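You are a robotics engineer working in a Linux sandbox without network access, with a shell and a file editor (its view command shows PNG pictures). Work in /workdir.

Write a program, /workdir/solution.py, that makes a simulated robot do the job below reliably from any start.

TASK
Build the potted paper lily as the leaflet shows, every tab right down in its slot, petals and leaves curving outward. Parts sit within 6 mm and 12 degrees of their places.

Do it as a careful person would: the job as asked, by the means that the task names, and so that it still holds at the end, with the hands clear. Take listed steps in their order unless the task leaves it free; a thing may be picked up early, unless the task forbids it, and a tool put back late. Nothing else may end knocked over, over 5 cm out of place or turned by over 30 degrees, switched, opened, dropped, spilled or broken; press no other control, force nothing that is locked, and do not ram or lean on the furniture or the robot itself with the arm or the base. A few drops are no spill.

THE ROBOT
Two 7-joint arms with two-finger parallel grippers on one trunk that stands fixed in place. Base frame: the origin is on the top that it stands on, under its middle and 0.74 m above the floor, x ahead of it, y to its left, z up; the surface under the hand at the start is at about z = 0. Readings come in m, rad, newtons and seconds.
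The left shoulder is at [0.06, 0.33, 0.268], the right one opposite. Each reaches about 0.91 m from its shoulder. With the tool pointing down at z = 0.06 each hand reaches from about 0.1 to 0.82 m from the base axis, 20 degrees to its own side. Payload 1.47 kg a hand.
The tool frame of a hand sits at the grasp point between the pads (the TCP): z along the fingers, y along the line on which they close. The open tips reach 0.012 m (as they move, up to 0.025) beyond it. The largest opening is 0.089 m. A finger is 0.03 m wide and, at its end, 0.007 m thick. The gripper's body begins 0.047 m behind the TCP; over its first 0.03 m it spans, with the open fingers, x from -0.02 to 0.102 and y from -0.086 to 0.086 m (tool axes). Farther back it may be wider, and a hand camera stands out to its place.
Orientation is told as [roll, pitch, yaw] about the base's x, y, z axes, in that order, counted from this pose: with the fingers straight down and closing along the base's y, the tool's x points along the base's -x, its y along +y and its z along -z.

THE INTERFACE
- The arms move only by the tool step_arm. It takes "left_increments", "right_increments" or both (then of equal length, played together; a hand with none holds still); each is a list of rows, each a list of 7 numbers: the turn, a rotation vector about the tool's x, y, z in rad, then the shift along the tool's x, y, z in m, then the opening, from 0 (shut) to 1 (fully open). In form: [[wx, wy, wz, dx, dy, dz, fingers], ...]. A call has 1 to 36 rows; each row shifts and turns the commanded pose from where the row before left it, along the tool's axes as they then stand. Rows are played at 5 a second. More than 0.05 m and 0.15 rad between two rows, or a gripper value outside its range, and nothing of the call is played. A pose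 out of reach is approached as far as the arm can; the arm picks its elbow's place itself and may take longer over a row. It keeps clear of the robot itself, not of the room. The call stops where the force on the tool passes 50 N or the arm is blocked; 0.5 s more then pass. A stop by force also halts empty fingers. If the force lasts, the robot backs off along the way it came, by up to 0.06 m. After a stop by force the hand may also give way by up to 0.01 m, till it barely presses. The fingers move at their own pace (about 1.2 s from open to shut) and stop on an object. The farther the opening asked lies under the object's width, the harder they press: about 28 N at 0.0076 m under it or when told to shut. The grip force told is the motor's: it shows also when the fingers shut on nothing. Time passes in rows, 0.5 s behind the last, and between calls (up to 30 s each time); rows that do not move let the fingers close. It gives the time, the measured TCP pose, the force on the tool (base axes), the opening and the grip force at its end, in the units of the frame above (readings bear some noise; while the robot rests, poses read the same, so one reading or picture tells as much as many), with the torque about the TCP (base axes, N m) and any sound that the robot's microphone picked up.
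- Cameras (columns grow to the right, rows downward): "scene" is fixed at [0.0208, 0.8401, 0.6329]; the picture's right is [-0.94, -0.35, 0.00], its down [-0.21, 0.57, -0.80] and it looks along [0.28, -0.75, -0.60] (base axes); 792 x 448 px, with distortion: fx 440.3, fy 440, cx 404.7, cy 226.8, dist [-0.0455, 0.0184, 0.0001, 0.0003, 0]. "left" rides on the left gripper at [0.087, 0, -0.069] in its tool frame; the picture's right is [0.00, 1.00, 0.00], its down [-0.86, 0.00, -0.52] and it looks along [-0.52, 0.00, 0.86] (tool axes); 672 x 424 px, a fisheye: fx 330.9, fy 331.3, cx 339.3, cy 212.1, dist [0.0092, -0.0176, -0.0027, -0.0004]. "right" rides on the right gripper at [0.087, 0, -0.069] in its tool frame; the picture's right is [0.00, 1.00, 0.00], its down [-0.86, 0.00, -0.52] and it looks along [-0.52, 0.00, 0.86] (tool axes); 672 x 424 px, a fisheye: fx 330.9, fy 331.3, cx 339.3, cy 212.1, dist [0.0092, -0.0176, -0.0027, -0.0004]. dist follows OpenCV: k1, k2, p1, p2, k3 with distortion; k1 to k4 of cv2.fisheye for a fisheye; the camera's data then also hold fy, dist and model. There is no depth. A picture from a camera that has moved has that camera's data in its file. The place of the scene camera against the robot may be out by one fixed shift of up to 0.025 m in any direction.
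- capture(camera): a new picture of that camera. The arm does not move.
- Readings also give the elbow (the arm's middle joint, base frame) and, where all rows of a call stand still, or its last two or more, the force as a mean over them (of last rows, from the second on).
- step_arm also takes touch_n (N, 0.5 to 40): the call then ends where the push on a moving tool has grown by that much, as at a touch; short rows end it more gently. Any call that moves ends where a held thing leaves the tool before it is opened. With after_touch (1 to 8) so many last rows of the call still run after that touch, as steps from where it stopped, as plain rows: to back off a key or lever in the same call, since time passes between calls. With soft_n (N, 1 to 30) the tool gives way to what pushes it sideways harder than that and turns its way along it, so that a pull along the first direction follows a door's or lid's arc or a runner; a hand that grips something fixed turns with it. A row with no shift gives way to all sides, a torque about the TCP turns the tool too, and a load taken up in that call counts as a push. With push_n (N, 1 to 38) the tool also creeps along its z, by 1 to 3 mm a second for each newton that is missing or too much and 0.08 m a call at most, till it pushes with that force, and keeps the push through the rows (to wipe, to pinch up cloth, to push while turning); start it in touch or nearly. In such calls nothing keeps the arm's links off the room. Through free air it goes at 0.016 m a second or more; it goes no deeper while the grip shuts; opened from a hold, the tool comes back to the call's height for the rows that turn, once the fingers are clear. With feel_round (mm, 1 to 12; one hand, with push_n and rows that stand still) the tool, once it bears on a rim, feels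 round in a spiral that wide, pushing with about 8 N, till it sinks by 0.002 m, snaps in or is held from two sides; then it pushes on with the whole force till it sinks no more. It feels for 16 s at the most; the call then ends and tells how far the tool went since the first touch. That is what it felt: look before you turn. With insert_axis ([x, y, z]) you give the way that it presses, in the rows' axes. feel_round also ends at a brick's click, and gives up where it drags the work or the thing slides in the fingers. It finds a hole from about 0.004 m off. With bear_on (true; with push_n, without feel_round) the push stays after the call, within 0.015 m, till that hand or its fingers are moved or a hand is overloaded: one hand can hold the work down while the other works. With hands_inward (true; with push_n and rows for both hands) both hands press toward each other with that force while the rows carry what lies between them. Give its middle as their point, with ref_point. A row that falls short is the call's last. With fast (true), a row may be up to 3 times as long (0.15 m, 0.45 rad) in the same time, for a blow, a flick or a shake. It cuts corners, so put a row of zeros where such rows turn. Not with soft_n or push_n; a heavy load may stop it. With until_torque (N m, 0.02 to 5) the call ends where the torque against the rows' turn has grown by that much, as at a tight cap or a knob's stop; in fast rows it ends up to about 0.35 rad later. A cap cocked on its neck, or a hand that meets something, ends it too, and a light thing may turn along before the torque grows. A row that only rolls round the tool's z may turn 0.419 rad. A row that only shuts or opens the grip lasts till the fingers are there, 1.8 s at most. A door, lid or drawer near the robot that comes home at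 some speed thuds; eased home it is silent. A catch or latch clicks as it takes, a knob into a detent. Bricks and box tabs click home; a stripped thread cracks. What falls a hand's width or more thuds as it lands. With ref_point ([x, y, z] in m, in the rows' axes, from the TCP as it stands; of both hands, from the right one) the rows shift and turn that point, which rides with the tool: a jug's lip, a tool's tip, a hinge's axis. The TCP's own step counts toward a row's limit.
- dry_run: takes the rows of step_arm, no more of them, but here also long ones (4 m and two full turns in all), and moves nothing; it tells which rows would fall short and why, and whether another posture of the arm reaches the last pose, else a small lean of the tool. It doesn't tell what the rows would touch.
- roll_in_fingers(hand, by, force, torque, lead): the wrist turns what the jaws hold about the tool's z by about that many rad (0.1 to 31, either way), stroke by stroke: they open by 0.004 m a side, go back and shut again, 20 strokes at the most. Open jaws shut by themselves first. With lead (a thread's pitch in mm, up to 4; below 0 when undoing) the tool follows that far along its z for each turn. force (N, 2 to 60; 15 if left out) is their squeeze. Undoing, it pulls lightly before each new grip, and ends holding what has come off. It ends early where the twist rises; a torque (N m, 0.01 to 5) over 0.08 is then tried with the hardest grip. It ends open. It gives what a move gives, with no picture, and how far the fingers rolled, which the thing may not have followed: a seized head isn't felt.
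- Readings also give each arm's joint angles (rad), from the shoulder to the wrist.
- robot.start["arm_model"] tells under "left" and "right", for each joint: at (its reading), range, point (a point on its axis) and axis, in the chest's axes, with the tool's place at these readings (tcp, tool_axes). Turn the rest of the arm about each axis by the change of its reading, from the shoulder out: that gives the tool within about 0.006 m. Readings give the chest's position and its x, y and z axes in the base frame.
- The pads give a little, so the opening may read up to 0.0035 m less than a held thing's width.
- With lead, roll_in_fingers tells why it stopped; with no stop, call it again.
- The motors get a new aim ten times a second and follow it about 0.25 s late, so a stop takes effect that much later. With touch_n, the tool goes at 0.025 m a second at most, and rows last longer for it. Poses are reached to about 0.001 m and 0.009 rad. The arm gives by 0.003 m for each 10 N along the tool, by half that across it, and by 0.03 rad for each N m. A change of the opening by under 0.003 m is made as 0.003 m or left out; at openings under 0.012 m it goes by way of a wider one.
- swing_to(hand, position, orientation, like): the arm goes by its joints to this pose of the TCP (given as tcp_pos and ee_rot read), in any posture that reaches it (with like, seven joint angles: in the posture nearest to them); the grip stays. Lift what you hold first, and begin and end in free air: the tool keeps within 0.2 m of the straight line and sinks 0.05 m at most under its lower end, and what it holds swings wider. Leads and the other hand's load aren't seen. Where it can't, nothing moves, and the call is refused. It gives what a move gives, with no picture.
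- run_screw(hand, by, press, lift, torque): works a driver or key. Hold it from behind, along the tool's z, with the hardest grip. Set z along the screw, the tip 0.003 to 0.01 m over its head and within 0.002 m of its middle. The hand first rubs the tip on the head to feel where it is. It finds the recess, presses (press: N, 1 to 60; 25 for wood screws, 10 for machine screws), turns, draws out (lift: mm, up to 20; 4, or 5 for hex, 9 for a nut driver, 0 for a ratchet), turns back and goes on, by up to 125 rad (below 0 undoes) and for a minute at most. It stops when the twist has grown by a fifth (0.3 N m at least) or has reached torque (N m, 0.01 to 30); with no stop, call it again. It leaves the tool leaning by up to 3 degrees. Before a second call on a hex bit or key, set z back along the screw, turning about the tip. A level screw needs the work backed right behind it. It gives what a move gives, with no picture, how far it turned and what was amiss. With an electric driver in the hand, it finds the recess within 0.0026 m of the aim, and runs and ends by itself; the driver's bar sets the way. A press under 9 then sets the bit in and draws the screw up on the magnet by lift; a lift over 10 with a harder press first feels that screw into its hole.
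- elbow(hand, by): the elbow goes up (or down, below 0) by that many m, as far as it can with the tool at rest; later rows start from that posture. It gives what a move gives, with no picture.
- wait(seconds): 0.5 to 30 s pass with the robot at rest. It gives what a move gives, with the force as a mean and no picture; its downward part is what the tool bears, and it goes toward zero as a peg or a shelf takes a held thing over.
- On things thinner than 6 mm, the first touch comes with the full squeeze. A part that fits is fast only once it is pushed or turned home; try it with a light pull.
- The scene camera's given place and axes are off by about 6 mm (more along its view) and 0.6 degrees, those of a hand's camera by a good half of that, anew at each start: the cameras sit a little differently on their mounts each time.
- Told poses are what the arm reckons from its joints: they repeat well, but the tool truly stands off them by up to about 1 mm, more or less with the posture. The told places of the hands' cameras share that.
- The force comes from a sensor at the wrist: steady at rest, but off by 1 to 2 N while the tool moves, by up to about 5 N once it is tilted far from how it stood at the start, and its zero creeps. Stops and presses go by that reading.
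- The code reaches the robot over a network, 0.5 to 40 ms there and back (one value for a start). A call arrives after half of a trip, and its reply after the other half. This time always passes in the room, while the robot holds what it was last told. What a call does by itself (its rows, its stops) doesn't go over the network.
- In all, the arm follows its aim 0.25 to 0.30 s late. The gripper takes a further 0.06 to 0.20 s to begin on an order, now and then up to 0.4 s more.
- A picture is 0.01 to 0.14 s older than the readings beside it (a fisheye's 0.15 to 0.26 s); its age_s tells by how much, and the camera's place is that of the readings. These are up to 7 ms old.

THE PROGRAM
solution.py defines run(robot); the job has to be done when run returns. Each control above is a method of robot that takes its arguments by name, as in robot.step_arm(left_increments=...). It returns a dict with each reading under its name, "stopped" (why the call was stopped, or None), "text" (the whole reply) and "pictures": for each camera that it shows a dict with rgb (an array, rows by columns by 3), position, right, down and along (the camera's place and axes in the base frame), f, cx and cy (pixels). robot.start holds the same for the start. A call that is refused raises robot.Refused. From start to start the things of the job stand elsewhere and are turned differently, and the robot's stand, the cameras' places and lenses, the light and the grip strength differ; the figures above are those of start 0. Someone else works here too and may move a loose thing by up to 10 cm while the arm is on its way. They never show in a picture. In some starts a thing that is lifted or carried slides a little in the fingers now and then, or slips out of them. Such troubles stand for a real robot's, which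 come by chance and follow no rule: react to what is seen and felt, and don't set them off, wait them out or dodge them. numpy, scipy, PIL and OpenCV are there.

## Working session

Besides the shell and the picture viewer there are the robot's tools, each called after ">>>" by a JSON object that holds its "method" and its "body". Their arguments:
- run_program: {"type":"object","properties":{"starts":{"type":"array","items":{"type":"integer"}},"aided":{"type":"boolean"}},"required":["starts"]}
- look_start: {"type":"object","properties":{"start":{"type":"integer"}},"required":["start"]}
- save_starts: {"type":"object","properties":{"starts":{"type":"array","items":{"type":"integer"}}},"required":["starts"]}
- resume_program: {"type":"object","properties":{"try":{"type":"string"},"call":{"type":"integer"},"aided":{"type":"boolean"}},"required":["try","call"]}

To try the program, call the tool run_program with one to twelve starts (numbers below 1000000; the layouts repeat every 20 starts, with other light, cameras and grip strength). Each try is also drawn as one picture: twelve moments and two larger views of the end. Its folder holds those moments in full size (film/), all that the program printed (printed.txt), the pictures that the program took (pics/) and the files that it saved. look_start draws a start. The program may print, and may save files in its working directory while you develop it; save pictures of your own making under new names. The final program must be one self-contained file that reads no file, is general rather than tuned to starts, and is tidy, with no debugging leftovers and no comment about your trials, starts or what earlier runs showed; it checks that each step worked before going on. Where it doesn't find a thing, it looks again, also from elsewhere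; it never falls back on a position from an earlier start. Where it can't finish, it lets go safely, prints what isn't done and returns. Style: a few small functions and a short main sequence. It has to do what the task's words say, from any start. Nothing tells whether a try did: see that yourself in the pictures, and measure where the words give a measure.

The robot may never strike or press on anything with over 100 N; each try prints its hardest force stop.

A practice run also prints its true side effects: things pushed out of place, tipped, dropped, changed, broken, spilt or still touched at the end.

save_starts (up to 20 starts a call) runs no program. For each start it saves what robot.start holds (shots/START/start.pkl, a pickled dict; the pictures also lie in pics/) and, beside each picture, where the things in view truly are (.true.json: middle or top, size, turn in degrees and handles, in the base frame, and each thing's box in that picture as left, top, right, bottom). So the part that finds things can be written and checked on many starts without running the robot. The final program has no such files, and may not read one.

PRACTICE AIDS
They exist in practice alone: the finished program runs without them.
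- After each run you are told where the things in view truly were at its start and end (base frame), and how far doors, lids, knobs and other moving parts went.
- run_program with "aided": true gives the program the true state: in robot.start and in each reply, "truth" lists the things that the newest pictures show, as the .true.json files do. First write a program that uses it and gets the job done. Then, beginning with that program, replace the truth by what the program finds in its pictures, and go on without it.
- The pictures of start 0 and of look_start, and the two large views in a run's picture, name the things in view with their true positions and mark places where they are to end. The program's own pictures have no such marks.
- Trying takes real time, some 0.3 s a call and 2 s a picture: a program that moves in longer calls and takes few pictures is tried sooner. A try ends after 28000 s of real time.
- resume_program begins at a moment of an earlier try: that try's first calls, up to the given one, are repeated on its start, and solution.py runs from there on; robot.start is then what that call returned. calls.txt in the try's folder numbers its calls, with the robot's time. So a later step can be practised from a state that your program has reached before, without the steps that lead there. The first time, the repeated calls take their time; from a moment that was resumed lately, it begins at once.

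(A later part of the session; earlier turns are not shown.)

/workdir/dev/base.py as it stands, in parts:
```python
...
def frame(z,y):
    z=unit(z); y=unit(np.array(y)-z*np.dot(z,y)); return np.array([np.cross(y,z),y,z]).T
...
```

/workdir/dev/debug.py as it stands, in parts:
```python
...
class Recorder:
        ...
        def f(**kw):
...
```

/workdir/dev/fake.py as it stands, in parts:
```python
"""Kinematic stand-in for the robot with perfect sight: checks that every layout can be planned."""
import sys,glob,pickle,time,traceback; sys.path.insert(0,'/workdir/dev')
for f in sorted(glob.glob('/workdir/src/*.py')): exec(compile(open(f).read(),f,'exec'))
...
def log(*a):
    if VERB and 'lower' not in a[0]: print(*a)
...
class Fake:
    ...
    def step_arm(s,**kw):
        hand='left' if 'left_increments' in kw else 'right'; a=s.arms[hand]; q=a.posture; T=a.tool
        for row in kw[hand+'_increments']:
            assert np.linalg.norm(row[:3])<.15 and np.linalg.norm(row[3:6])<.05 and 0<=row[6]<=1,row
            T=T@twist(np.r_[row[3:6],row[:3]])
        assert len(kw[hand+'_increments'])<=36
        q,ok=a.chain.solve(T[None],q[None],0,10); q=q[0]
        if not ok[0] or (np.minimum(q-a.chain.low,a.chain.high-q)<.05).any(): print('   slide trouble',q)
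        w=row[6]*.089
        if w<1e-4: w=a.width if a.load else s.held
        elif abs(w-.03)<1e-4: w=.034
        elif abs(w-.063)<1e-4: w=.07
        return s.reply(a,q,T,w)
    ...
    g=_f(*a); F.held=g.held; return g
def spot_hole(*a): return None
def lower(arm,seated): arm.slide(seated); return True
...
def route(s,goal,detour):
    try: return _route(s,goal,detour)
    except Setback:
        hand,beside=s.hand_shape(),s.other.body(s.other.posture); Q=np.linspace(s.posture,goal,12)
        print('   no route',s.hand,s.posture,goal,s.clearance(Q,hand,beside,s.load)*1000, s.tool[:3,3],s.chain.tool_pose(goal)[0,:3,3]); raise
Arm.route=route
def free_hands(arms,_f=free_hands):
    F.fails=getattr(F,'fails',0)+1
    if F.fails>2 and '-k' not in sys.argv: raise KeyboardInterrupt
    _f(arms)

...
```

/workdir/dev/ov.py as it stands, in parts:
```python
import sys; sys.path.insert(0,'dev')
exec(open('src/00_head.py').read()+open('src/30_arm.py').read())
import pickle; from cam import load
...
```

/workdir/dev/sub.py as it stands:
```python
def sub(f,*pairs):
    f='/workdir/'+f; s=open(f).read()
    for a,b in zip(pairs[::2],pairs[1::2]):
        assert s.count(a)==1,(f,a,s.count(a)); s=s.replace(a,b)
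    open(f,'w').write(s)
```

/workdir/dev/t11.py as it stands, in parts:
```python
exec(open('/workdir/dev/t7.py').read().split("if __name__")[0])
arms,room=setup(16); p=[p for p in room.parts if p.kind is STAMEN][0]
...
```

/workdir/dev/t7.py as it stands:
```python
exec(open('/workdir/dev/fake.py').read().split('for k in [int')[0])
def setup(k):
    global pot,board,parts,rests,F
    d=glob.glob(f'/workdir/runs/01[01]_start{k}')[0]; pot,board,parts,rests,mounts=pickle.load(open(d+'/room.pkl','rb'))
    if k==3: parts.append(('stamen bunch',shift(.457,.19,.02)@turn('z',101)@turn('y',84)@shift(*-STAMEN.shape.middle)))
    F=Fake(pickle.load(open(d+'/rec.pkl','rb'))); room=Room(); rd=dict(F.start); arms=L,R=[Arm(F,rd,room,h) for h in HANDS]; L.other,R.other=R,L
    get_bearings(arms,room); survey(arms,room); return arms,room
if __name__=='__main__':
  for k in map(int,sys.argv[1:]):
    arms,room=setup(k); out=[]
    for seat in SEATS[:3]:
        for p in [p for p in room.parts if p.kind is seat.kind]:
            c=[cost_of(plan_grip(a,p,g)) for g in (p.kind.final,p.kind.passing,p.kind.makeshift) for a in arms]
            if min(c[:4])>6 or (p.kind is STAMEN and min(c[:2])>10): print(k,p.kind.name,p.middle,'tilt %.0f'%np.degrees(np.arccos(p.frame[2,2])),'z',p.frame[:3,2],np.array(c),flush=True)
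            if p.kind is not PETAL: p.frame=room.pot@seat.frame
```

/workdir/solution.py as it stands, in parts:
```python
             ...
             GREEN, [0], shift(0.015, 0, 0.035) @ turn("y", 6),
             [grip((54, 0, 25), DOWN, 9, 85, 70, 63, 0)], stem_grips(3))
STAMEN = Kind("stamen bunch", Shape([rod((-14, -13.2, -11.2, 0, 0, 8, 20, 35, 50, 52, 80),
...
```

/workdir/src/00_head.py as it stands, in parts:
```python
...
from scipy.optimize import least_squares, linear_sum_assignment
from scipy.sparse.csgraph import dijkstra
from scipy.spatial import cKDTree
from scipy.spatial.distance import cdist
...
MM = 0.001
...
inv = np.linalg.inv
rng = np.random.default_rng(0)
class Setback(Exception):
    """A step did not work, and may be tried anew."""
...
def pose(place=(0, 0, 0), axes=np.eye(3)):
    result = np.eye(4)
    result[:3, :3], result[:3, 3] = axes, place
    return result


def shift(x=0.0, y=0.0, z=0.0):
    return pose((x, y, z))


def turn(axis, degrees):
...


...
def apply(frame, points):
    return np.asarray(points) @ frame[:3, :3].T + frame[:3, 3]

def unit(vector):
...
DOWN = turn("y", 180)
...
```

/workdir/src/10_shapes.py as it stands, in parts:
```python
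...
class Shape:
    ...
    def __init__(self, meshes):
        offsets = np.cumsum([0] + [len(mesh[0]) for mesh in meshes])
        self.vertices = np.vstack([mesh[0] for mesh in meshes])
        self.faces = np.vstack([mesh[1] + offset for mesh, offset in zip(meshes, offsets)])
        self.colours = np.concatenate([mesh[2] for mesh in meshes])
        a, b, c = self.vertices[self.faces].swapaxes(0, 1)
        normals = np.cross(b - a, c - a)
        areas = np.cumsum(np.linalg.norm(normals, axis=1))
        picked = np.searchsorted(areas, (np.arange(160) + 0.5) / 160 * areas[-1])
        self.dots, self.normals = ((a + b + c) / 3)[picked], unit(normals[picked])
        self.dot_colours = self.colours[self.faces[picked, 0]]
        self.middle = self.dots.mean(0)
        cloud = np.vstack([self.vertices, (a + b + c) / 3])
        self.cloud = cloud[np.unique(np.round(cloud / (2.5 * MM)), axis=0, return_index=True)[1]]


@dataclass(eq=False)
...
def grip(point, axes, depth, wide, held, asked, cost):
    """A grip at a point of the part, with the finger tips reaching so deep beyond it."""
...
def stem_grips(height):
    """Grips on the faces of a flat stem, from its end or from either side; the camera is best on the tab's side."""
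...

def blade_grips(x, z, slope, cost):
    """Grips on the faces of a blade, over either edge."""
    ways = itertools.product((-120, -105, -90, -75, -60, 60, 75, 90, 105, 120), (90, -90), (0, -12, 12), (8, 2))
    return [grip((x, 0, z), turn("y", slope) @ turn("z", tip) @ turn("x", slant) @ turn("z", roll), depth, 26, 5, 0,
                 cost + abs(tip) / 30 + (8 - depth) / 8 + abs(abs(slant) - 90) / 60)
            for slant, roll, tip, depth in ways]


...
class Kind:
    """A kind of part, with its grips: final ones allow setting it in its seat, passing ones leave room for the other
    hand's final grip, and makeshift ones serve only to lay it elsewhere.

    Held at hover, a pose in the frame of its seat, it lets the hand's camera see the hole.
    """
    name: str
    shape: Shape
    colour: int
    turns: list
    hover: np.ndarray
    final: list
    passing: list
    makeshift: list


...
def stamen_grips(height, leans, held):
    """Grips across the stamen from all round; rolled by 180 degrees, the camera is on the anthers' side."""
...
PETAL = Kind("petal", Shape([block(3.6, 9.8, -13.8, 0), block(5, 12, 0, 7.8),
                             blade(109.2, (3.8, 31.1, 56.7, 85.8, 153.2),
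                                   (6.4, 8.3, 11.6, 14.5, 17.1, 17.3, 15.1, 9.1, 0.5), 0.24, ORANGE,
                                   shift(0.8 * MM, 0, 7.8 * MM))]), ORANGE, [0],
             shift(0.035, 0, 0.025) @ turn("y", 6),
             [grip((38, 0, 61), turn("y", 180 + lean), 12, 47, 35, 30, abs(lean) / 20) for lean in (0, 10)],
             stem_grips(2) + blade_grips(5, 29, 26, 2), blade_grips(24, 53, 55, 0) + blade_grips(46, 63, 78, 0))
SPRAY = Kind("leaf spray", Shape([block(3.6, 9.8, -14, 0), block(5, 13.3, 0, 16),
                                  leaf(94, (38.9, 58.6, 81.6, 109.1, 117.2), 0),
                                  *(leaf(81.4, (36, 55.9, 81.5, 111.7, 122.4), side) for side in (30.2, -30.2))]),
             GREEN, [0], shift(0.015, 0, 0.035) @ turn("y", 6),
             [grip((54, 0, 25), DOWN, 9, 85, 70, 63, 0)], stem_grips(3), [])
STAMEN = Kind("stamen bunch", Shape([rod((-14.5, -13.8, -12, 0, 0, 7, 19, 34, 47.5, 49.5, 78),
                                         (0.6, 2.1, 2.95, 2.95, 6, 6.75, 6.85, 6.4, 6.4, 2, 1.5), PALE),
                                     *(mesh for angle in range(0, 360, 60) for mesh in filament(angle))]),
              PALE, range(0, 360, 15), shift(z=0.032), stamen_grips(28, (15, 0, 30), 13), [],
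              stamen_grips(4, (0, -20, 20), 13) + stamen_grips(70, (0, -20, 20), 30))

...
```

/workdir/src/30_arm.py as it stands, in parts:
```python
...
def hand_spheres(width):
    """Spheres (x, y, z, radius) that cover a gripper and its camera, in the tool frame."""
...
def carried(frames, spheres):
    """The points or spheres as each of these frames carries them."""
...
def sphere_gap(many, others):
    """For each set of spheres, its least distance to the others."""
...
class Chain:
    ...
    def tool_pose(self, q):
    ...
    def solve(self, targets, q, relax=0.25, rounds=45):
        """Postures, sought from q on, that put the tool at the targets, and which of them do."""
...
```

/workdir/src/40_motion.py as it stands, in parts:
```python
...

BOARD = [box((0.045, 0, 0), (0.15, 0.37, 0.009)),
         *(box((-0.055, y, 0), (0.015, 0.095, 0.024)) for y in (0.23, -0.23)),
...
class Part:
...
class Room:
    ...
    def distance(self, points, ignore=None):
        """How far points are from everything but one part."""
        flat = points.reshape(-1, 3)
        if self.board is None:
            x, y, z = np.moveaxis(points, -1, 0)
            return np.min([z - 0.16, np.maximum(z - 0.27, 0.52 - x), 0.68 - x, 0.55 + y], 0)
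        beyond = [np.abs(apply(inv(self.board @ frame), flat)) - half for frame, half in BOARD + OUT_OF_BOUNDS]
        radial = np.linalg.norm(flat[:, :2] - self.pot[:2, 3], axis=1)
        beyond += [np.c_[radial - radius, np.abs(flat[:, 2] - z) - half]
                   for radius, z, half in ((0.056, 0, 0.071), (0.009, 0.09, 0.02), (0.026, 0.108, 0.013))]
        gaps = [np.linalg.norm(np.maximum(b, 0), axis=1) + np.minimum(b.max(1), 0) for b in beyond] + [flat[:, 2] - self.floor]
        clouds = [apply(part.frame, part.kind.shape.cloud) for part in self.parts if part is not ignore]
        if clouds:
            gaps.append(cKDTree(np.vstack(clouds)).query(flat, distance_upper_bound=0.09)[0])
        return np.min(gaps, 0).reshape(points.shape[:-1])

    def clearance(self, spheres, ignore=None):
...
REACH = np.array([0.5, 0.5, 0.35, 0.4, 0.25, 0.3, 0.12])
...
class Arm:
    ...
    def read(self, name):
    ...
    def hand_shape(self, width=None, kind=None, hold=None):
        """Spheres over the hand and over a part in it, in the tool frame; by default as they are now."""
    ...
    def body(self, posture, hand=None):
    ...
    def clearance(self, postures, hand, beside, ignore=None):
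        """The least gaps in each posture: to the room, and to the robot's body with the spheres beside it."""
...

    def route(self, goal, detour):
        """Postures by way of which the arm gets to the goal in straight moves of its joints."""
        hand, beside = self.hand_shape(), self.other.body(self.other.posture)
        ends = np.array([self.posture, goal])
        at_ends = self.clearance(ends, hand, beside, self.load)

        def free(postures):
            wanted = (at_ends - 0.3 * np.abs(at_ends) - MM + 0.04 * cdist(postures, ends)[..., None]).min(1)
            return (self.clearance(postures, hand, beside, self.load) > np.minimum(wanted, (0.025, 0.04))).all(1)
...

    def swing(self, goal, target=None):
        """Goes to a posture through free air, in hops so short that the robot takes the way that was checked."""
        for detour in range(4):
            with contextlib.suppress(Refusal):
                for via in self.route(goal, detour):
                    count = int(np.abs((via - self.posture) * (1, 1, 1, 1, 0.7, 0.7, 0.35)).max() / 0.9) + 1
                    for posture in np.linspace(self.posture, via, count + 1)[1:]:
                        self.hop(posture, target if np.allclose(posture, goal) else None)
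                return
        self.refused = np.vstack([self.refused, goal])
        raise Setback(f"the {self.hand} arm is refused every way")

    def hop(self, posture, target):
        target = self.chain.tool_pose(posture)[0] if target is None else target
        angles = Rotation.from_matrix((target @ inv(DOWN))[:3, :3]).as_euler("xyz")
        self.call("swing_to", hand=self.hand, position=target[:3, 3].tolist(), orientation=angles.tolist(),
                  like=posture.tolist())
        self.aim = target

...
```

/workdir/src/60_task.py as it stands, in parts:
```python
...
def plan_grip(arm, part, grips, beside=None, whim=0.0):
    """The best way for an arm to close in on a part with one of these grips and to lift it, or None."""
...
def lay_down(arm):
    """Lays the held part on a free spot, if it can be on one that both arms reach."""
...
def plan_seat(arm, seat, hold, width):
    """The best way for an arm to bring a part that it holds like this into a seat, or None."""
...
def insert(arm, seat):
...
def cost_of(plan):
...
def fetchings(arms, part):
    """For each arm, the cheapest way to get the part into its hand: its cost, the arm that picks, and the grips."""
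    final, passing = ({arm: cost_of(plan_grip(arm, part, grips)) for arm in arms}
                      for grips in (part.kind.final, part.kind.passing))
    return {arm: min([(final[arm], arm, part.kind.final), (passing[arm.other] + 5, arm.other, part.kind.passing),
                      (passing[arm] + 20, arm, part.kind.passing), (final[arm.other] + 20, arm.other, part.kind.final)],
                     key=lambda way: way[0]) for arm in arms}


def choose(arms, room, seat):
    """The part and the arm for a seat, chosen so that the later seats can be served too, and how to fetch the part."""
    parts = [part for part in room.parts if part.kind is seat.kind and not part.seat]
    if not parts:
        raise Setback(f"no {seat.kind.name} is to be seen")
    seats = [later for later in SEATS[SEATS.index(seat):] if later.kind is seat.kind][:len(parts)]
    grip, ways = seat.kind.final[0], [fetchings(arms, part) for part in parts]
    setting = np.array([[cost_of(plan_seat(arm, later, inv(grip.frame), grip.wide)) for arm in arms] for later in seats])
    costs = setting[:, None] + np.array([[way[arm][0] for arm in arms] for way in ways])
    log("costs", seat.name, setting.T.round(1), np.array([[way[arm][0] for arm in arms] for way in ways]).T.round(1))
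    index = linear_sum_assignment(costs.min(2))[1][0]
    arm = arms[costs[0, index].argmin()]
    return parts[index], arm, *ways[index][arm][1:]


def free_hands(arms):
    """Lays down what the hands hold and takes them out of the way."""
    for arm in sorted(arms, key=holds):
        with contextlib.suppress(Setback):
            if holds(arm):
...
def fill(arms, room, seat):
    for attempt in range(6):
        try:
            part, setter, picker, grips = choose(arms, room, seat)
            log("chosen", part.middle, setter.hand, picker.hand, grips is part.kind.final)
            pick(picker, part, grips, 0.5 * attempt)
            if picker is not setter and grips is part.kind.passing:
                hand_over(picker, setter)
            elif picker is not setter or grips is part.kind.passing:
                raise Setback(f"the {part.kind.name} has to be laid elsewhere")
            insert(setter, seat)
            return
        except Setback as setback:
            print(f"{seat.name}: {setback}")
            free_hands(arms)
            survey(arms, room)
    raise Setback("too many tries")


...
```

```bash
cd /workdir && python3 - <<'E'
import sys; sys.path.insert(0,'dev')
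from sub import sub
sub('src/40_motion.py','(0.15, 0.37, 0.009)','(0.15, 0.37, 0.008)')
sub('src/60_task.py',
'''    final, passing = ({arm: cost_of(plan_grip(arm, part, grips)) for arm in arms}
                      for grips in (part.kind.final, part.kind.passing))
    return {arm: min([(final[arm], arm, part.kind.final), (passing[arm.other] + 5, arm.other, part.kind.passing),
                      (passing[arm] + 20, arm, part.kind.passing), (final[arm.other] + 20, arm.other, part.kind.final)],
                     key=lambda way: way[0]) for arm in arms}
''','''    kind, ways = part.kind, {arm: [] for arm in arms}
    for grips in (kind.final, kind.passing, kind.makeshift):
        for picker in arms:
            cost = cost_of(plan_grip(picker, part, grips))
            ways[picker].append((cost + (0 if grips is kind.final else 12), picker, grips))
            ways[picker.other].append((cost + (4 if grips is kind.passing else 12), picker, grips))
        if all(min(way[0] for way in ways[arm]) < 12 for arm in arms):
            break
    return {arm: min(ways[arm], key=lambda way: way[0]) for arm in arms}
''',
'''    grip, ways = seat.kind.final[0], [fetchings(arms, part) for part in parts]
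    setting = np.array([[cost_of(plan_seat(arm, later, inv(grip.frame), grip.wide)) for arm in arms] for later in seats])
    costs = setting[:, None] + np.array([[way[arm][0] for arm in arms] for way in ways])
    log("costs", seat.name, setting.T.round(1), np.array([[way[arm][0] for arm in arms] for way in ways]).T.round(1))
    index = linear_sum_assignment(costs.min(2))[1][0]
    arm = arms[costs[0, index].argmin()]
    return parts[index], arm, *ways[index][arm][1:]
''','''    grip, ways = seat.kind.final[0], [fetchings(arms, part) for part in parts]
    setting = np.array([[cost_of(plan_seat(arm, later, inv(grip.frame), grip.wide)) for arm in arms] for later in seats])
    known = room.parts
    room.parts = known + [Part(later.kind, room.pot @ later.frame) for later in seats[:-1]]
    hindered = [fetchings(arms, part) for part in parts] if len(seats) > 1 else ways
    room.parts = known
    now, last = (np.array([[way[arm][0] for arm in arms] for way in each]) for each in (ways, hindered))
    costs = setting[:, None] + now + np.linspace(0, 1, len(seats))[:, None, None] ** 0.5 * np.clip(last - now, 0, 30)
    log("costs", seat.name, setting.T.round(1), now.T.round(1), last.T.round(1))
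    index = linear_sum_assignment(costs.min(2))[1][0]
    arm = arms[costs[0, index].argmin()]
    return parts[index], arm, *ways[index][arm][1:]
''',
'''            elif picker is not setter or grips is part.kind.passing:
''','''            elif picker is not setter or grips is not part.kind.final:
''')
sub('dev/fake.py','''    if F.fails>2 and''','''    if F.fails>6 and''',
'''        if w<1e-4: w=a.width if a.load else s.held
''','''        if w<1e-4 or abs(w-.017)<1e-4: w=a.width if a.load else s.held
''',
'''def spot_hole(*a)''','''def lay_down(arm,_f=lay_down):
    p=arm.load; _f(arm)
    if p.kind is not SPRAY:
        up=unit([-.17,.96*np.sign(p.frame[2,1]),.22]) if p.kind is PETAL else unit(np.r_[p.frame[2,:2],.1]); m=p.middle; was=p.frame[2,:3]
        R=Rotation.align_vectors([[0,0,1]],[p.frame[:3,:3]@up])[0].as_matrix()@p.frame[:3,:3]; loc=apply(inv(board),m); on=abs(loc[0]-.045)<.15 and abs(loc[1])<.37
        p.frame=pose([m[0],m[1],(.0135 if p.kind is PETAL else .011)+.008*on],R)@shift(*-p.kind.shape.middle); print('   laid',m,was)
def spot_hole(*a)''')
E
export OMP_NUM_THREADS=1; (timeout 570 python3 dev/fake.py 0 1 2 3 4 5 6 7 8 9 > /tmp/a.txt 2>&1 &  timeout 570 python3 dev/fake.py 10 11 12 13 14 15 16 17 18 19 > /tmp/b.txt 2>&1; wait); cat /tmp/a.txt /tmp/b.txt | cut -c1-250
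```

```text
== start 0
The lily is built.
   swings 76 travel 24.8 time 52
== start 1
petal at 120 degrees: the right arm cannot get there
   laid [0.14 0.02 0.04] [ 0.7   0.71 -0.06]
petal at 180 degrees: the right arm cannot get there
   laid [ 0.19 -0.03  0.04] [-0.45 -0.88  0.17]
petal at 180 degrees: the right arm cannot get there
   laid [0.17 0.07 0.03] [-0.09 -0.98  0.19]
   no route left [ 0.99  0.15  0.3   2.37 -0.09  0.85 -0.11] [-0.7  -0.47  0.04  3.04  1.38  1.32  0.51] [[ 18.47  39.4 ]
 [  8.22  61.88]
 [ 13.3   75.22]
 [ 16.91  90.62]
 [ 21.56 108.39]
 [ 29.43 131.65]
 [ 39.27 131.43]
 [ 51.22 109.19]
 [ 65.72  87.31]
 [ 75.4   65.97]
 [ 78.42  45.33]
 [ 83.42  25.61]] [ 0.17 -0.03  0.06] [0.35 0.28 0.17]
petal at 180 degrees: the left arm finds no free way
   laid [ 0.15 -0.03  0.03] [ 0.46  0.79 -0.41]
   no route left [-0.64 -0.47 -0.28  2.03 -0.12  1.56 -2.46] [ 1.01  0.05  0.33  2.44 -0.29  0.7   0.59] [[200.   120.63]
 [200.   139.32]
 [200.   158.96]
 [200.   178.12]
 [200.   195.69]
 [161.52 201.89]
 [137.38 200.51]
 [141.7  200.42]
 [116.19 201.62]
 [  3.72 204.07]
 [-14.64 148.08]
 [ 23.86  77.09]] [0.24 0.62 0.38] [ 0.18 -0.06  0.09]
petal at 180 degrees: the left arm finds no free way
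   no route left [ 1.01  0.1   0.3   2.47 -0.37  0.63  0.64] [ 0.16 -0.32  0.02  2.64  0.83  1.05  0.54] [[ 20.61  53.52]
 [ -2.38  72.32]
 [ 16.12  92.2 ]
 [ 24.2  110.36]
 [ 32.35 127.97]
 [ 42.56 145.81]
 [ 53.47 164.21]
 [ 65.24 184.6 ]
 [ 78.89 179.72]
 [ 95.23 172.42]
 [112.5  165.21]
 [131.28 157.01]] [ 0.19 -0.05  0.06] [0.35 0.15 0.17]
petal at 180 degrees: the left arm finds no free way
   laid [0.32 0.05 0.03] [-0.1   0.99 -0.06]
   ABORT
   swings 104 travel 35.0 time 166
/workdir/src/40_motion.py:241: UserWarning: Gimbal lock detected. Setting third angle to zero since it is not possible to uniquely determine all angles.
  self.swing(plan.posture, plan.line[0])
/workdir/src/40_motion.py:98: UserWarning: Gimbal lock detected. Setting third angle to zero since it is not possible to uniquely determine all angles.
  reply = getattr(self.robot, control)(**arguments)
== start 2
stamen bunch: the stamen bunch has to be laid elsewhere
   laid [0.42 0.03 0.03] [ 0.35  0.94 -0.06]
petal at 60 degrees: the left arm cannot get there
   laid [ 0.43 -0.01  0.03] [-0.02  0.99  0.13]
   no route left [-0.64 -0.47 -0.27  2.03 -0.12  1.56 -2.46] [ 2.21  0.31  0.82  2.71 -0.65  1.52  1.69] [[200.   120.77]
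 [200.   140.55]
 [191.13 162.71]
 [175.35 183.98]
 [168.59 200.39]
 [ 67.72 197.46]
 [ 37.09 113.58]
 [ 57.3   -2.73]
 [ 62.89 -66.97]
 [ 26.84 -19.29]
 [  6.95  35.22]
 [ 31.23  66.19]] [0.24 0.62 0.38] [-0.02  0.21  0.07]
petal at 60 degrees: the left arm finds no free way
   no route left [-0.64 -0.47 -0.27  2.03 -0.12  1.56 -2.46] [ 2.34  0.27  0.71  2.71 -0.62  1.49  1.66] [[200.   120.77]
 [200.   140.49]
 [192.73 162.56]
 [177.45 183.78]
 [170.27 200.59]
 [ 62.04 201.54]
 [ 28.8  111.  ]
 [ 56.5   -5.28]
 [ 68.1  -62.42]
 [ 33.5  -18.83]
 [  9.96  35.54]
 [ 34.64  67.18]] [0.24 0.62 0.38] [-0.02  0.21  0.07]
petal at 60 degrees: the left arm finds no free way
The lily is built.
   swings 97 travel 32.8 time 148
== start 3
   no route right [ 1.32  0.5   0.26  2.   -1.27  0.87 -1.14] [-0.1  -0.26 -0.09  2.35  0.94  1.47  0.65] [[ 27.28  27.5 ]
 [-24.11  20.23]
 [-17.5   67.46]
 [-20.14 147.92]
 [ 19.84 204.43]
 [ 45.42 203.3 ]
 [ 67.95 201.35]
 [ 87.58 200.34]
 [ 99.24 200.28]
 [ 97.84 201.19]
 [ 97.25 203.04]
 [ 66.85 205.78]] [0.18 0.22 0.06] [ 0.42 -0.2   0.29]
petal at 120 degrees: the right arm finds no free way
   no route right [ 1.32  0.5   0.26  2.   -1.27  0.87 -1.14] [ 0.95 -0.02  0.28  2.44 -0.03  1.17  0.08] [[ 27.28  27.5 ]
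 [ 15.17  28.2 ]
 [-18.75  32.04]
 [-24.97  38.97]
 [-10.82  46.43]
 [ 18.53  57.81]
 [ 21.84  72.28]
 [ 21.47  82.56]
 [  0.02  76.39]
 [ 19.28  71.33]
 [ 44.76  67.33]
 [ 58.06  63.07]] [0.18 0.22 0.06] [ 0.16 -0.06  0.1 ]
   no route right [ 1.32  0.5   0.26  2.   -1.27  0.87 -1.14] [ 1.14  0.84  0.2   1.13 -0.    1.51 -2.27] [[ 27.28  27.5 ]
 [ 21.99   1.42]
 [ 18.58 -22.59]
 [  7.36 -43.02]
 [ -0.53 -53.17]
 [ -2.39 -42.94]
 [ -2.63 -21.24]
 [  0.15  -0.5 ]
 [  5.73  10.63]
 [  8.88  23.9 ]
 [ 15.13  31.95]
 [ 26.09  20.11]] [0.18 0.22 0.06] [0.21 0.24 0.12]
petal at 120 degrees: the right arm finds no free way
   no route right [ 1.32  0.5   0.26  2.   -1.27  0.87 -1.14] [-0.1  -0.96 -0.08  2.32 -0.06  1.78 -1.73] [[  5.63  27.5 ]
 [-10.48  27.35]
 [ -5.17  88.71]
 [ 15.85 176.16]
 [112.4  183.96]
 [108.07 178.91]
 [ 95.92 173.47]
 [ 78.99 167.64]
 [ 73.02 161.46]
 [ 78.23 154.96]
 [ 94.07 148.18]
 [ 74.53 129.48]] [0.18 0.22 0.06] [ 0.24 -0.38  0.38]
   no route right [ 1.32  0.5   0.26  2.   -1.27  0.87 -1.14] [1.15 0.83 0.18 1.13 0.01 1.51 0.86] [[  5.63  27.5 ]
 [ -2.45   1.34]
 [ -5.02 -22.6 ]
 [  9.97 -43.31]
 [  5.97 -53.07]
 [ -1.27 -42.38]
 [ -3.15 -20.47]
 [  0.2    0.54]
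 [  9.26  10.69]
 [  7.54  23.89]
 [  4.7   41.14]
 [ 17.75  44.71]] [0.18 0.22 0.06] [0.21 0.24 0.12]
petal at 120 degrees: the right arm finds no free way
   no route right [ 1.32  0.5   0.26  2.   -1.27  0.87 -1.14] [-0.1  -0.96 -0.08  2.32 -0.06  1.78 -1.73] [[  5.63  27.5 ]
 [-10.48  27.35]
 [ -5.17  88.71]
 [ 15.85 176.16]
 [112.4  183.96]
 [108.07 178.91]
 [ 95.92 173.47]
 [ 78.99 167.64]
 [ 73.02 161.46]
 [ 78.23 154.96]
 [ 94.07 148.18]
 [ 74.53 129.48]] [0.18 0.22 0.06] [ 0.24 -0.38  0.38]
   no route right [ 1.32  0.5   0.26  2.   -1.27  0.87 -1.14] [ 1.13  0.84  0.22  1.13 -0.02  1.51  0.88] [[  5.63  27.5 ]
 [ -2.87   1.49]
 [ -3.82 -22.6 ]
 [  7.9  -42.7 ]
 [  8.65 -53.32]
 [ -0.34 -43.64]
 [ -1.17 -22.16]
 [  0.51  -1.72]
 [ 10.22  10.54]
 [  5.92  23.92]
 [  4.98  41.52]
 [ 17.75  44.71]] [0.18 0.22 0.06] [0.21 0.24 0.12]
petal at 120 degrees: the right arm finds no free way
   no route right [ 1.32  0.5   0.26  2.   -1.27  0.87 -1.14] [-0.1  -0.96 -0.08  2.32 -0.06  1.78 -1.73] [[  5.63  27.5 ]
 [-10.48  27.35]
 [ -5.17  88.71]
 [ 15.85 176.16]
 [112.4  183.96]
 [108.07 178.91]
 [ 95.92 173.47]
 [ 78.99 167.64]
 [ 73.02 161.46]
 [ 78.23 154.96]
 [ 94.07 148.18]
 [ 74.53 129.48]] [0.18 0.22 0.06] [ 0.24 -0.38  0.38]
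   no route right [ 1.32  0.5   0.26  2.   -1.27  0.87 -1.14] [ 1.14  0.84  0.2   1.13 -0.    1.51 -2.27] [[  5.63  27.5 ]
 [ -1.95   1.42]
 [ -3.92 -22.59]
 [  1.2  -43.02]
 [ -0.53 -53.17]
 [ -2.39 -42.94]
 [ -2.63 -21.24]
 [  0.15  -0.5 ]
 [  5.73  10.63]
 [  4.    23.9 ]
 [  6.78  31.95]
 [ 17.75  20.11]] [0.18 0.22 0.06] [0.21 0.24 0.12]
petal at 120 degrees: the right arm finds no free way
   no route right [ 1.32  0.5   0.26  2.   -1.27  0.87 -1.14] [-0.1  -0.96 -0.08  2.32 -0.06  1.78 -1.73] [[  5.63  27.5 ]
 [-10.48  27.35]
 [ -5.17  88.71]
 [ 15.85 176.16]
 [112.4  183.96]
 [108.07 178.91]
 [ 95.92 173.47]
 [ 78.99 167.64]
 [ 73.02 161.46]
 [ 78.23 154.96]
 [ 94.07 148.18]
 [ 74.53 129.48]] [0.18 0.22 0.06] [ 0.24 -0.38  0.38]
   no route right [ 1.32  0.5   0.26  2.   -1.27  0.87 -1.14] [1.16 0.84 0.17 1.1  0.01 1.53 0.86] [[  5.63  27.5 ]
 [ -1.99   0.6 ]
 [ -3.93 -23.92]
 [ 11.29 -44.28]
 [  5.64 -52.83]
 [ -0.22 -40.58]
 [ -0.08 -17.77]
 [  2.41   2.34]
 [  9.46  12.53]
 [  9.11  26.76]
 [  9.77  44.85]
 [ 23.1   44.18]] [0.18 0.22 0.06] [0.21 0.25 0.12]
petal at 120 degrees: the right arm finds no free way
   no route right [ 1.32  0.5   0.26  2.   -1.27  0.87 -1.14] [-0.1  -0.96 -0.08  2.32 -0.06  1.78 -1.73] [[  5.63  27.5 ]
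 [-10.48  27.35]
 [ -5.17  88.71]
 [ 15.85 176.16]
 [112.4  183.96]
 [108.07 178.91]
 [ 95.92 173.47]
 [ 78.99 167.64]
 [ 73.02 161.46]
 [ 78.23 154.96]
 [ 94.07 148.18]
 [ 74.53 129.48]] [0.18 0.22 0.06] [ 0.24 -0.38  0.38]
Giving up: too many tries
   ABORT
   swings 29 travel 8.7 time 186
/workdir/src/40_motion.py:241: UserWarning: Gimbal lock detected. Setting third angle to zero since it is not possible to uniquely determine all angles.
  self.swing(plan.posture, plan.line[0])
/workdir/src/40_motion.py:98: UserWarning: Gimbal lock detected. Setting third angle to zero since it is not possible to uniquely determine all angles.
  reply = getattr(self.robot, control)(**arguments)
== start 10
The lily is built.
   swings 66 travel 20.2 time 47
== start 11
The lily is built.
   swings 75 travel 25.6 time 73
== start 12
   no route right [ 1.29  0.32  0.31  2.27 -1.71  1.3   2.54] [0.81 0.32 0.22 1.6  0.09 1.23 1.51] [[ 22.79  24.91]
 [  5.32  47.86]
 [ 17.07  57.89]
 [  5.63  40.69]
 [  3.59  39.15]
 [ -3.58  54.6 ]
 [ -3.9   83.19]
 [ -0.09 119.7 ]
 [  1.07 147.04]
 [  7.03 157.85]
 [  2.76 170.86]
 [ 20.45 175.64]] [0.26 0.16 0.16] [0.34 0.16 0.24]
   no route right [ 1.29  0.32  0.31  2.27 -1.71  1.3   2.54] [ 1.02  0.67  0.33  1.54 -0.05  0.92  0.95] [[ 21.76  24.91]
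 [  6.41  37.86]
 [  0.39  48.37]
 [ -0.63  38.6 ]
 [ -3.76  14.33]
 [ -7.01  -5.23]
 [ -6.43 -15.56]
 [  2.31 -12.51]
 [ 14.04   2.93]
 [ 30.42  17.19]
 [ 33.92  33.01]
 [ 46.34  49.71]] [0.26 0.16 0.16] [0.22 0.28 0.09]
petal at 0 degrees: the right arm finds no free way
   no route right [ 1.29  0.32  0.31  2.27 -1.71  1.3   2.54] [-0.06 -0.96 -0.09  2.32 -0.08  1.78 -1.7 ] [[ 21.76  24.91]
 [ 19.58  84.13]
 [123.06 122.4 ]
 [117.98 175.11]
 [113.35 190.71]
 [ 98.79 201.87]
 [ 84.79 201.34]
 [ 71.83 200.31]
 [ 68.15 193.25]
 [ 73.86 168.86]
 [ 88.55 148.03]
 [ 73.7  134.61]] [0.26 0.16 0.16] [ 0.24 -0.38  0.38]
   no route right [ 1.29  0.32  0.31  2.27 -1.71  1.3   2.54] [ 1.06  0.67  0.27  1.54 -0.    0.92  0.92] [[ 21.76  24.91]
 [  6.19  38.01]
 [  0.72  48.67]
 [  0.18  37.86]
 [ -3.85  13.63]
 [ -7.16  -5.55]
 [ -6.68 -15.14]
 [  2.35 -11.32]
 [ 13.37   4.6 ]
 [ 29.54  18.61]
 [ 34.2   33.8 ]
 [ 46.34  49.71]] [0.26 0.16 0.16] [0.22 0.28 0.09]
petal at 0 degrees: the right arm finds no free way
   no route right [ 1.29  0.32  0.31  2.27 -1.71  1.3   2.54] [-0.06 -0.96 -0.09  2.32 -0.08  1.78 -1.7 ] [[ 21.76  24.91]
 [ 19.58  84.13]
 [123.06 122.4 ]
 [117.98 175.11]
 [113.35 190.71]
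 [ 98.79 201.87]
 [ 84.79 201.34]
 [ 71.83 200.31]
 [ 68.15 193.25]
 [ 73.86 168.86]
 [ 88.55 148.03]
 [ 73.7  134.61]] [0.26 0.16 0.16] [ 0.24 -0.38  0.38]
   no route right [ 1.29  0.32  0.31  2.27 -1.71  1.3   2.54] [ 1.03  0.67  0.31  1.54 -0.03  0.92  0.94] [[ 21.76  24.91]
 [  6.34  37.91]
 [  0.48  48.47]
 [ -0.39  38.35]
 [ -3.78  14.09]
 [ -7.04  -5.34]
 [ -6.54 -15.41]
 [  2.3  -12.09]
 [ 13.81   3.5 ]
 [ 30.12  17.68]
 [ 34.02  33.27]
 [ 46.34  49.71]] [0.26 0.16 0.16] [0.22 0.28 0.09]
petal at 0 degrees: the right arm finds no free way
   no route right [ 1.29  0.32  0.31  2.27 -1.71  1.3   2.54] [-0.06 -0.96 -0.09  2.32 -0.08  1.78 -1.7 ] [[ 21.76  24.91]
 [ 19.58  84.13]
 [123.06 122.4 ]
 [117.98 175.11]
 [113.35 190.71]
 [ 98.79 201.87]
 [ 84.79 201.34]
 [ 71.83 200.31]
 [ 68.15 193.25]
 [ 73.86 168.86]
 [ 88.55 148.03]
 [ 73.7  134.61]] [0.26 0.16 0.16] [ 0.24 -0.38  0.38]
   no route right [ 1.29  0.32  0.31  2.27 -1.71  1.3   2.54] [ 1.06  0.67  0.27  1.54 -0.    0.92  0.92] [[ 22.08  24.91]
 [  5.68  38.  ]
 [ -0.52  48.65]
 [ -1.28  37.91]
 [ -4.64  13.67]
 [ -8.    -5.53]
 [ -6.6  -15.17]
 [  2.25 -11.39]
 [ 12.41   4.5 ]
 [ 27.91  18.52]
 [ 33.23  33.75]
 [ 46.58  49.71]] [0.26 0.16 0.16] [0.22 0.28 0.09]
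petal at 0 degrees: the right arm finds no free way
   no route right [ 1.29  0.32  0.31  2.27 -1.71  1.3   2.54] [-0.06 -0.96 -0.09  2.32 -0.08  1.78 -1.7 ] [[ 22.08  24.91]
 [ 17.13  84.13]
 [123.06 122.4 ]
 [117.98 175.11]
 [113.35 190.71]
 [ 98.79 201.87]
 [ 84.79 201.34]
 [ 71.83 200.31]
 [ 68.15 191.43]
 [ 73.86 166.67]
 [ 88.55 145.74]
 [ 73.7  132.36]] [0.26 0.16 0.16] [ 0.24 -0.38  0.38]
   no route right [ 1.29  0.32  0.31  2.27 -1.71  1.3   2.54] [0.89 0.55 0.4  1.81 0.23 0.72 0.25] [[23.34 24.91]
 [ 6.61 36.27]
 [ 0.23 44.  ]
 [ 2.48 54.3 ]
 [10.21 35.05]
 [17.8  20.37]
 [14.68 14.19]
 [15.93 19.26]
 [15.28 33.27]
 [ 9.98 45.32]
 [19.73 58.1 ]
 [28.24 66.8 ]] [0.26 0.16 0.16] [0.2  0.25 0.09]
petal at 0 degrees: the right arm finds no free way
   no route right [ 1.29  0.32  0.31  2.27 -1.71  1.3   2.54] [-0.06 -0.96 -0.09  2.32 -0.08  1.78 -1.7 ] [[ 23.34  24.91]
 [ 13.3   84.13]
 [123.06 122.4 ]
 [117.98 175.11]
 [113.35 190.71]
 [ 98.79 201.87]
 [ 84.79 201.34]
 [ 71.83 200.31]
 [ 68.15 188.66]
 [ 73.86 163.08]
 [ 88.55 142.18]
 [ 73.7  128.89]] [0.26 0.16 0.16] [ 0.24 -0.38  0.38]
   no route right [ 1.29  0.32  0.31  2.27 -1.71  1.3   2.54] [ 1.02  0.67  0.33  1.54 -0.05  0.92  0.95] [[ 22.08  24.91]
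 [  5.96  37.86]
 [ -0.68  48.37]
 [ -1.81  38.6 ]
 [ -4.54  14.32]
 [ -7.85  -5.23]
 [ -6.21 -15.56]
 [  2.1  -12.5 ]
 [ 12.97   2.93]
 [ 28.7   17.19]
 [ 32.93  33.01]
 [ 46.58  49.71]] [0.26 0.16 0.16] [0.22 0.28 0.09]
petal at 0 degrees: the right arm finds no free way
   no route right [ 1.29  0.32  0.31  2.27 -1.71  1.3   2.54] [-0.06 -0.96 -0.09  2.32 -0.08  1.78 -1.7 ] [[ 22.08  24.91]
 [ 17.13  84.13]
 [123.06 122.4 ]
 [117.98 175.11]
 [113.35 190.71]
 [ 98.79 201.87]
 [ 84.79 201.34]
 [ 71.83 200.31]
 [ 68.15 191.43]
 [ 73.86 166.67]
 [ 88.55 145.74]
 [ 73.7  132.36]] [0.26 0.16 0.16] [ 0.24 -0.38  0.38]
Giving up: too many tries
   ABORT
   swings 9 travel 2.9 time 109
== start 13
petal at 60 degrees: the left arm cannot get there
   laid [0.44 0.   0.03] [ 0.32 -0.07 -0.94]
petal at 300 degrees: the petal has to be laid elsewhere
   laid [ 0.15 -0.03  0.03] [ 0.46  0.89 -0.03]
The lily is built.
   swings 91 travel 28.8 time 134
== start 14
   no route right [-0.52 -0.49 -0.36  2.03 -0.17  1.57 -2.41] [ 0.53  0.56  1.13  2.13 -0.69  0.77 -2.52] [[ 66.52 116.11]
 [108.44 119.51]
 [171.01 122.83]
 [189.31 126.06]
 [126.15 129.17]
 [ 93.29 132.17]
 [ 90.16 135.05]
 [ 16.04 137.78]
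 [-20.08 140.37]
 [ 38.81 139.28]
 [ 57.28  51.7 ]
 [ 32.22  34.82]] [ 0.24 -0.62  0.38] [0.04 0.17 0.09]
petal at 240 degrees: the right arm finds no free way
petal at 300 degrees: the right arm cannot get there
   laid [ 0.14 -0.03  0.03] [-0.08  0.98  0.15]
petal at 300 degrees: the right arm cannot get there
   no route right [ 0.95 -0.08  0.32  2.63  0.32  0.81  1.66] [ 1.02  0.39  0.27  1.92 -0.02  1.4   1.4 ] [[29.09 35.56]
 [33.11 33.32]
 [36.64 33.6 ]
 [28.39 35.18]
 [17.85 36.53]
 [ 6.33 38.65]
 [ 1.15 42.02]
 [ 7.53 46.5 ]
 [15.2  51.83]
 [25.11 57.6 ]
 [29.16 64.2 ]
 [23.62 71.52]] [ 0.12 -0.03  0.07] [0.17 0.05 0.1 ]
   no route right [ 0.95 -0.08  0.32  2.63  0.32  0.81  1.66] [-0.52 -0.49 -0.36  2.03 -0.17  1.57 -2.41] [[ 29.09  35.56]
 [ -4.38  82.26]
 [-17.5  140.02]
 [ -7.09 201.68]
 [  8.56 200.62]
 [ 69.63 200.57]
 [139.57 201.56]
 [165.11 203.54]
 [200.3  206.46]
 [161.87 206.13]
 [112.44 187.2 ]
 [ 66.52 166.98]] [ 0.12 -0.03  0.07] [ 0.24 -0.62  0.38]
petal at 300 degrees: the right arm finds no free way
   laid [ 0.18 -0.07  0.04] [-0.34  0.94  0.04]
The lily is built.
   swings 99 travel 32.2 time 145
```

```bash
cd /workdir && cat > dev/t12.py <<'E'
from lib import *
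def compat(g,f):
    a=carried(g.frame,hand_spheres(g.wide)); line=np.array([f.frame@shift(z=z) for z in (-.055,-.025,0)])
    return sphere_gap(carried(line,hand_spheres(f.wide)),a).min()*1000
for name,G,S in (('stem',stem_grips(2),range(-105,106,15)),('blade',blade_grips(5,29,26,2),(-120, -105, -90, -75, -60, 60, 75, 90, 105, 120)),('b2',blade_grips(2.5,22,19,2),(-120, -105, -90, -75, -60, 60, 75, 90, 105, 120))):
    C=np.array([[compat(g,f) for f in PETAL.final] for g in G]).reshape(len(S),2,-1,2)
    print(name,list(S)); print(C[:,:,0,0].T.round()); print(C[:,:,0,1].T.round()); print(C[...,0].min(2).T.round())
C=np.array([compat(g,SPRAY.final[0]) for g in SPRAY.passing]).reshape(15,2,-1); print(C[:,:,0].T.round())
E
cd dev; python3 t12.py
```

```text
stem [-105, -90, -75, -60, -45, -30, -15, 0, 15, 30, 45, 60, 75, 90, 105]
[[26. 36. 41. 41. 40. 41. 43. 45. 43. 41. 40. 41. 41. 28.  4.]
 [ 4. 28. 41. 41. 40. 41. 43. 45. 43. 41. 40. 41. 41. 36. 26.]]
[[27. 39. 44. 43. 43. 43. 45. 48. 45. 43. 43. 43. 44. 33. 12.]
 [12. 33. 44. 43. 43. 43. 45. 48. 45. 43. 43. 43. 44. 39. 27.]]
[[24. 35. 41. 40. 40. 41. 43. 45. 43. 41. 40. 40. 41. 16. -9.]
 [-9. 16. 41. 40. 40. 41. 43. 45. 43. 41. 40. 40. 41. 35. 24.]]
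blade [-120, -105, -90, -75, -60, 60, 75, 90, 105, 120]
[[-11.   8.  15.  19.  22.  22.  19.   5. -13. -22.]
 [-22. -13.   5.  19.  22.  22.  19.  15.   8. -11.]]
[[-11.   8.  16.  22.  24.  24.  22.   4. -20. -36.]
 [-36. -20.   4.  22.  24.  24.  22.  16.   8. -11.]]
[[-13.   5.  12.  17.  20.  20.  17.   4. -23. -28.]
 [-28. -23.   4.  17.  20.  20.  17.  12.   5. -13.]]
b2 [-120, -105, -90, -75, -60, 60, 75, 90, 105, 120]
[[ -8.  12.  19.  24.  26.  26.  24.   5. -19. -39.]
 [-39. -19.   5.  24.  26.  26.  24.  19.  12.  -8.]]
[[ -4.  12.  21.  26.  29.  29.  26.   7. -15. -36.]
 [-36. -15.   7.  26.  29.  29.  26.  21.  12.  -4.]]
[[ -8.  10.  18.  22.  24.  24.  22.   5. -19. -41.]
 [-41. -19.   5.  22.  24.  24.  22.  18.  10.  -8.]]
[[-4.  7. 19. 30. 36. 40. 39. 38. 39. 40. 36. 30. 19.  7. -4.]
 [-4.  7. 19. 30. 36. 40. 39. 38. 39. 40. 36. 30. 19.  7. -4.]]
```

```bash
cd /workdir && python3 - <<'E'
import sys,re; sys.path.insert(0,'dev')
from sub import sub
s=open('src/40_motion.py').read()
a=s.index('    def route(self, goal, detour):'); b=s.index('    def swing(self')
s=s[:a]+'''    def stray(self, posture):
        """A posture near this one, likely with the tool higher up, or one on the way to the arm's rest."""
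        if rng.random() < 0.35:
            posture = posture + rng.random() * (self.rest - posture) + rng.normal(0, 0.3, 7)
        else:
            tool, size = self.chain.tool_pose(posture), rng.uniform(0.01, 0.1)
            target = shift(*rng.normal((0, 0, size), 0.7 * size)) @ tool @ shift(z=-0.4 * size)
            posture = self.chain.solve(target, posture[None], 0, 4)[0][0]
        return np.clip(posture, self.chain.low + 0.08, self.chain.high - 0.08)

    def route(self, goal, detour):
        """Postures by way of which the arm gets to the goal in straight moves of its joints."""
        hand, beside = self.hand_shape(), self.other.body(self.other.posture)
        ends = np.array([self.posture, goal])
        at_ends = self.clearance(ends, hand, beside, self.load)

        def advance(a, b):
            """The last free posture on the way from a to b, or None. Near the ends, smaller gaps will do."""
            postures = np.linspace(a, b, int(np.linalg.norm((a - b) * REACH) / 0.012) + 3)[1:]
            wanted = (at_ends - 0.3 * np.abs(at_ends) - MM + 1.5 * margin * cdist(postures, ends)[..., None]).min(1)
            free = (self.clearance(postures, hand, beside, self.load) > np.minimum(wanted, (margin, 1.6 * margin))).all(1)
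            return b if free.all() else postures[free.argmin() // 2] if free[:2].all() else None

        def grow(tree, target):
            """Extends the nearest path of a tree toward the target, and gives the new path or None."""
            path = min(tree, key=lambda path: np.linalg.norm((path[-1] - target) * REACH))
            reached = advance(path[-1], target)
            tree += [] if reached is None else [path + [reached]]
            return None if reached is None else tree[-1]

        for margin in (0.025, 0.014, 0.007):
            if not detour and advance(ends[0], goal) is goal:
                return [goal]
            trees = [[[end]] for end in ends]
            for count in range(150):
                tree, opposite = trees[count % 2], trees[1 - count % 2]
                first = grow(tree, self.stray(tree[rng.integers(len(tree))][-1]))
                second = first and grow(opposite, first[-1])
                if second and second[-1] is first[-1]:
                    path = (first + second[-2::-1])[::-1 if count % 2 else 1]
                    way = [0]
                    while way[-1] < len(path) - 1:
                        way.append(next(k for k in range(len(path) - 1 - (len(way) == 1), way[-1], -1)
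                                        if k == way[-1] + 1 or advance(path[way[-1]], path[k]) is path[k]))
                    return [path[k] for k in way[1:]]
        raise Setback(f"the {self.hand} arm finds no free way")

'''+s[b:]
open('src/40_motion.py','w').write(s)
sub('src/40_motion.py',
'''        clouds = [apply(part.frame, part.kind.shape.cloud) for part in self.parts if part is not ignore]
        if clouds:
            gaps.append(cKDTree(np.vstack(clouds)).query(flat, distance_upper_bound=0.09)[0])
        return np.min(gaps, 0).reshape(points.shape[:-1])
''','''        gaps = np.min(gaps, 0)
        for part in self.parts:
            if part is not ignore:
                near = np.linalg.norm(flat - part.middle, axis=1) < np.minimum(gaps, 0.09) + 0.075
                gaps[near] = np.minimum(gaps[near], part.kind.shape.tree.query(apply(inv(part.frame), flat[near]))[0])
        return gaps.reshape(points.shape[:-1])
''',
'''        angles = Rotation.from_matrix((target @ inv(DOWN))[:3, :3]).as_euler("xyz")
''','''        angles = Rotation.from_matrix((turn("x", 1e-3) @ turn("z", 1e-3) @ target @ inv(DOWN))[:3, :3]).as_euler("xyz")
''' if 0 else '''        angles = Rotation.from_matrix((target @ inv(DOWN))[:3, :3]).as_euler("xyz")
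''')
sub('src/00_head.py','from scipy.sparse.csgraph import dijkstra\n','')
sub('src/10_shapes.py',
'''return_index=True)[1]]
''','''return_index=True)[1]]
        self.tree = cKDTree(self.cloud)
''',
'''    """A kind of part, with its grips: final ones allow setting it in its seat, passing ones leave room for the other
    hand's final grip, and makeshift ones serve only to lay it elsewhere.

    Held at hover, a pose in the frame of its seat, it lets the hand's camera see the hole.
    """''','''    """A kind of part. Final grips allow setting it in its seat; the others serve only to move it.

    Held at hover, a pose in the frame of its seat, it lets the hand's camera see the hole.
    """''',
'''    passing: list
    makeshift: list
''','''    others: list

    @functools.cached_property
    def passing(self):
        """The grips that leave room for the other hand's final grip."""
        taker = np.vstack([carried(self.final[0].frame @ shift(z=z), hand_spheres(self.final[0].wide)) for z in (-0.03, 0)])
        return [grip for grip in self.others if len(self.turns) == 1
                and sphere_gap(carried(grip.frame, hand_spheres(grip.wide)), taker) > 0.012]
''',
'''stem_grips(2) + blade_grips(5, 29, 26, 2), blade_grips(24, 53, 55, 0) + blade_grips(46, 63, 78, 0))''',
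'''stem_grips(2) + blade_grips(5, 29, 26) + blade_grips(24, 53, 55) + blade_grips(46, 63, 78))''',
'''def blade_grips(x, z, slope, cost):''','''def blade_grips(x, z, slope):''','''cost + abs(tip) / 30 + (8''','''2 + abs(tip) / 30 + (8''',
'''stem_grips(3), [])''','''stem_grips(3))''',
'''stamen_grips(28, (15, 0, 30), 13), [],
''','''stamen_grips(28, (15, 0, 30), 13),
''')
sub('src/60_task.py','kind.passing, kind.makeshift)','kind.passing, kind.others)')
sub('dev/t7.py','makeshift','others')
sub('dev/fake.py',"s.posture,goal,s.clearance(Q,hand,beside,s.load)*1000, s.tool","s.posture,goal,(s.clearance(Q,hand,beside,s.load)[[0,-1]]*1000).ravel(), s.tool","import sys,glob","import warnings; warnings.simplefilter('ignore')\nimport sys,glob","F.fails>6","F.fails>4")
E
cd dev; python3 -c "
from lib import *
for k in (PETAL,SPRAY,STAMEN): print(np.linalg.norm(k.shape.cloud-k.shape.middle,axis=1).max(),len(k.shape.cloud),len(k.passing),len(k.others))"; cd ..; export OMP_NUM_THREADS=1; python3 -m cProfile -s cumtime dev/fake.py 12 2>&1 | head -40 | cut -c1-150
```

```text
0.06357540053142198 547 406 720
0.058926204325200654 792 280 360
0.05702308848566125 390 0 1152
== start 12
The lily is built.
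   swings 94 travel 33.7 time 83
         13177853 function calls (13160843 primitive calls) in 83.478 seconds

   Ordered by: cumulative time

   ncalls  tottime  percall  cumtime  percall filename:lineno(function)
    544/1    0.007    0.000   83.480   83.480 {built-in method builtins.exec}
        1    0.001    0.001   83.480   83.480 fake.py:1(<module>)
        1    0.000    0.000   82.530   82.530 60_task.py:272(run)
        8    0.000    0.000   82.357   10.295 60_task.py:253(fill)
      317    0.164    0.001   68.264    0.215 40_motion.py:144(plan)
      216    0.048    0.000   60.342    0.279 60_task.py:6(plan_grip)
        8    0.002    0.000   59.471    7.434 60_task.py:223(choose)
       43    0.003    0.000   55.466    1.290 60_task.py:210(fetchings)
     4631    0.353    0.000   46.707    0.010 40_motion.py:55(clearance)
     4631   15.343    0.003   46.304    0.010 40_motion.py:37(distance)
     1401    6.026    0.004   26.847    0.019 30_arm.py:90(solve)
   417171   22.732    0.000   22.732    0.000 {method 'reduce' of 'numpy.ufunc' objects}
     2157    0.628    0.000   18.853    0.009 40_motion.py:124(clearance)
       39    0.004    0.000   13.119    0.336 40_motion.py:227(swing)
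       39    0.001    0.000   13.054    0.335 fake.py:53(route)
       39    0.012    0.000   13.053    0.335 40_motion.py:190(route)
      463    0.038    0.000   12.573    0.027 40_motion.py:196(advance)
   107714    3.265    0.000   12.090    0.000 _linalg.py:2623(norm)
        3    0.000    0.000   12.022    4.007 60_task.py:89(hand_over)
    72653    0.066    0.000   11.406    0.000 {method 'max' of 'numpy.ndarray' objects}
    72653    0.039    0.000   11.340    0.000 _methods.py:41(_amax)
       30    0.000    0.000   11.301    0.377 40_motion.py:246(go)
      354    0.003    0.000    8.747    0.025 40_motion.py:203(grow)
    87020    0.066    0.000    8.454    0.000 einsumfunc.py:1057(einsum)
    87020    8.388    0.000    8.388    0.000 {built-in method numpy._core._multiarray_umath.c_einsum}
    25658    3.546    0.000    7.316    0.000 30_arm.py:66(motions)
        8    0.002    0.000    6.433    0.804 60_task.py:171(insert)
       11    0.001    0.000    4.906    0.446 60_task.py:36(grasp)
       54    0.003    0.000    4.777    0.088 60_task.py:126(plan_seat)
       11    0.000    0.000    4.689    0.426 fake.py:35(close_in)
       11    0.011    0.001    4.689    0.426 60_task.py:20(close_in)
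        8    0.000    0.000    4.432    0.554 60_task.py:54(pick)
```

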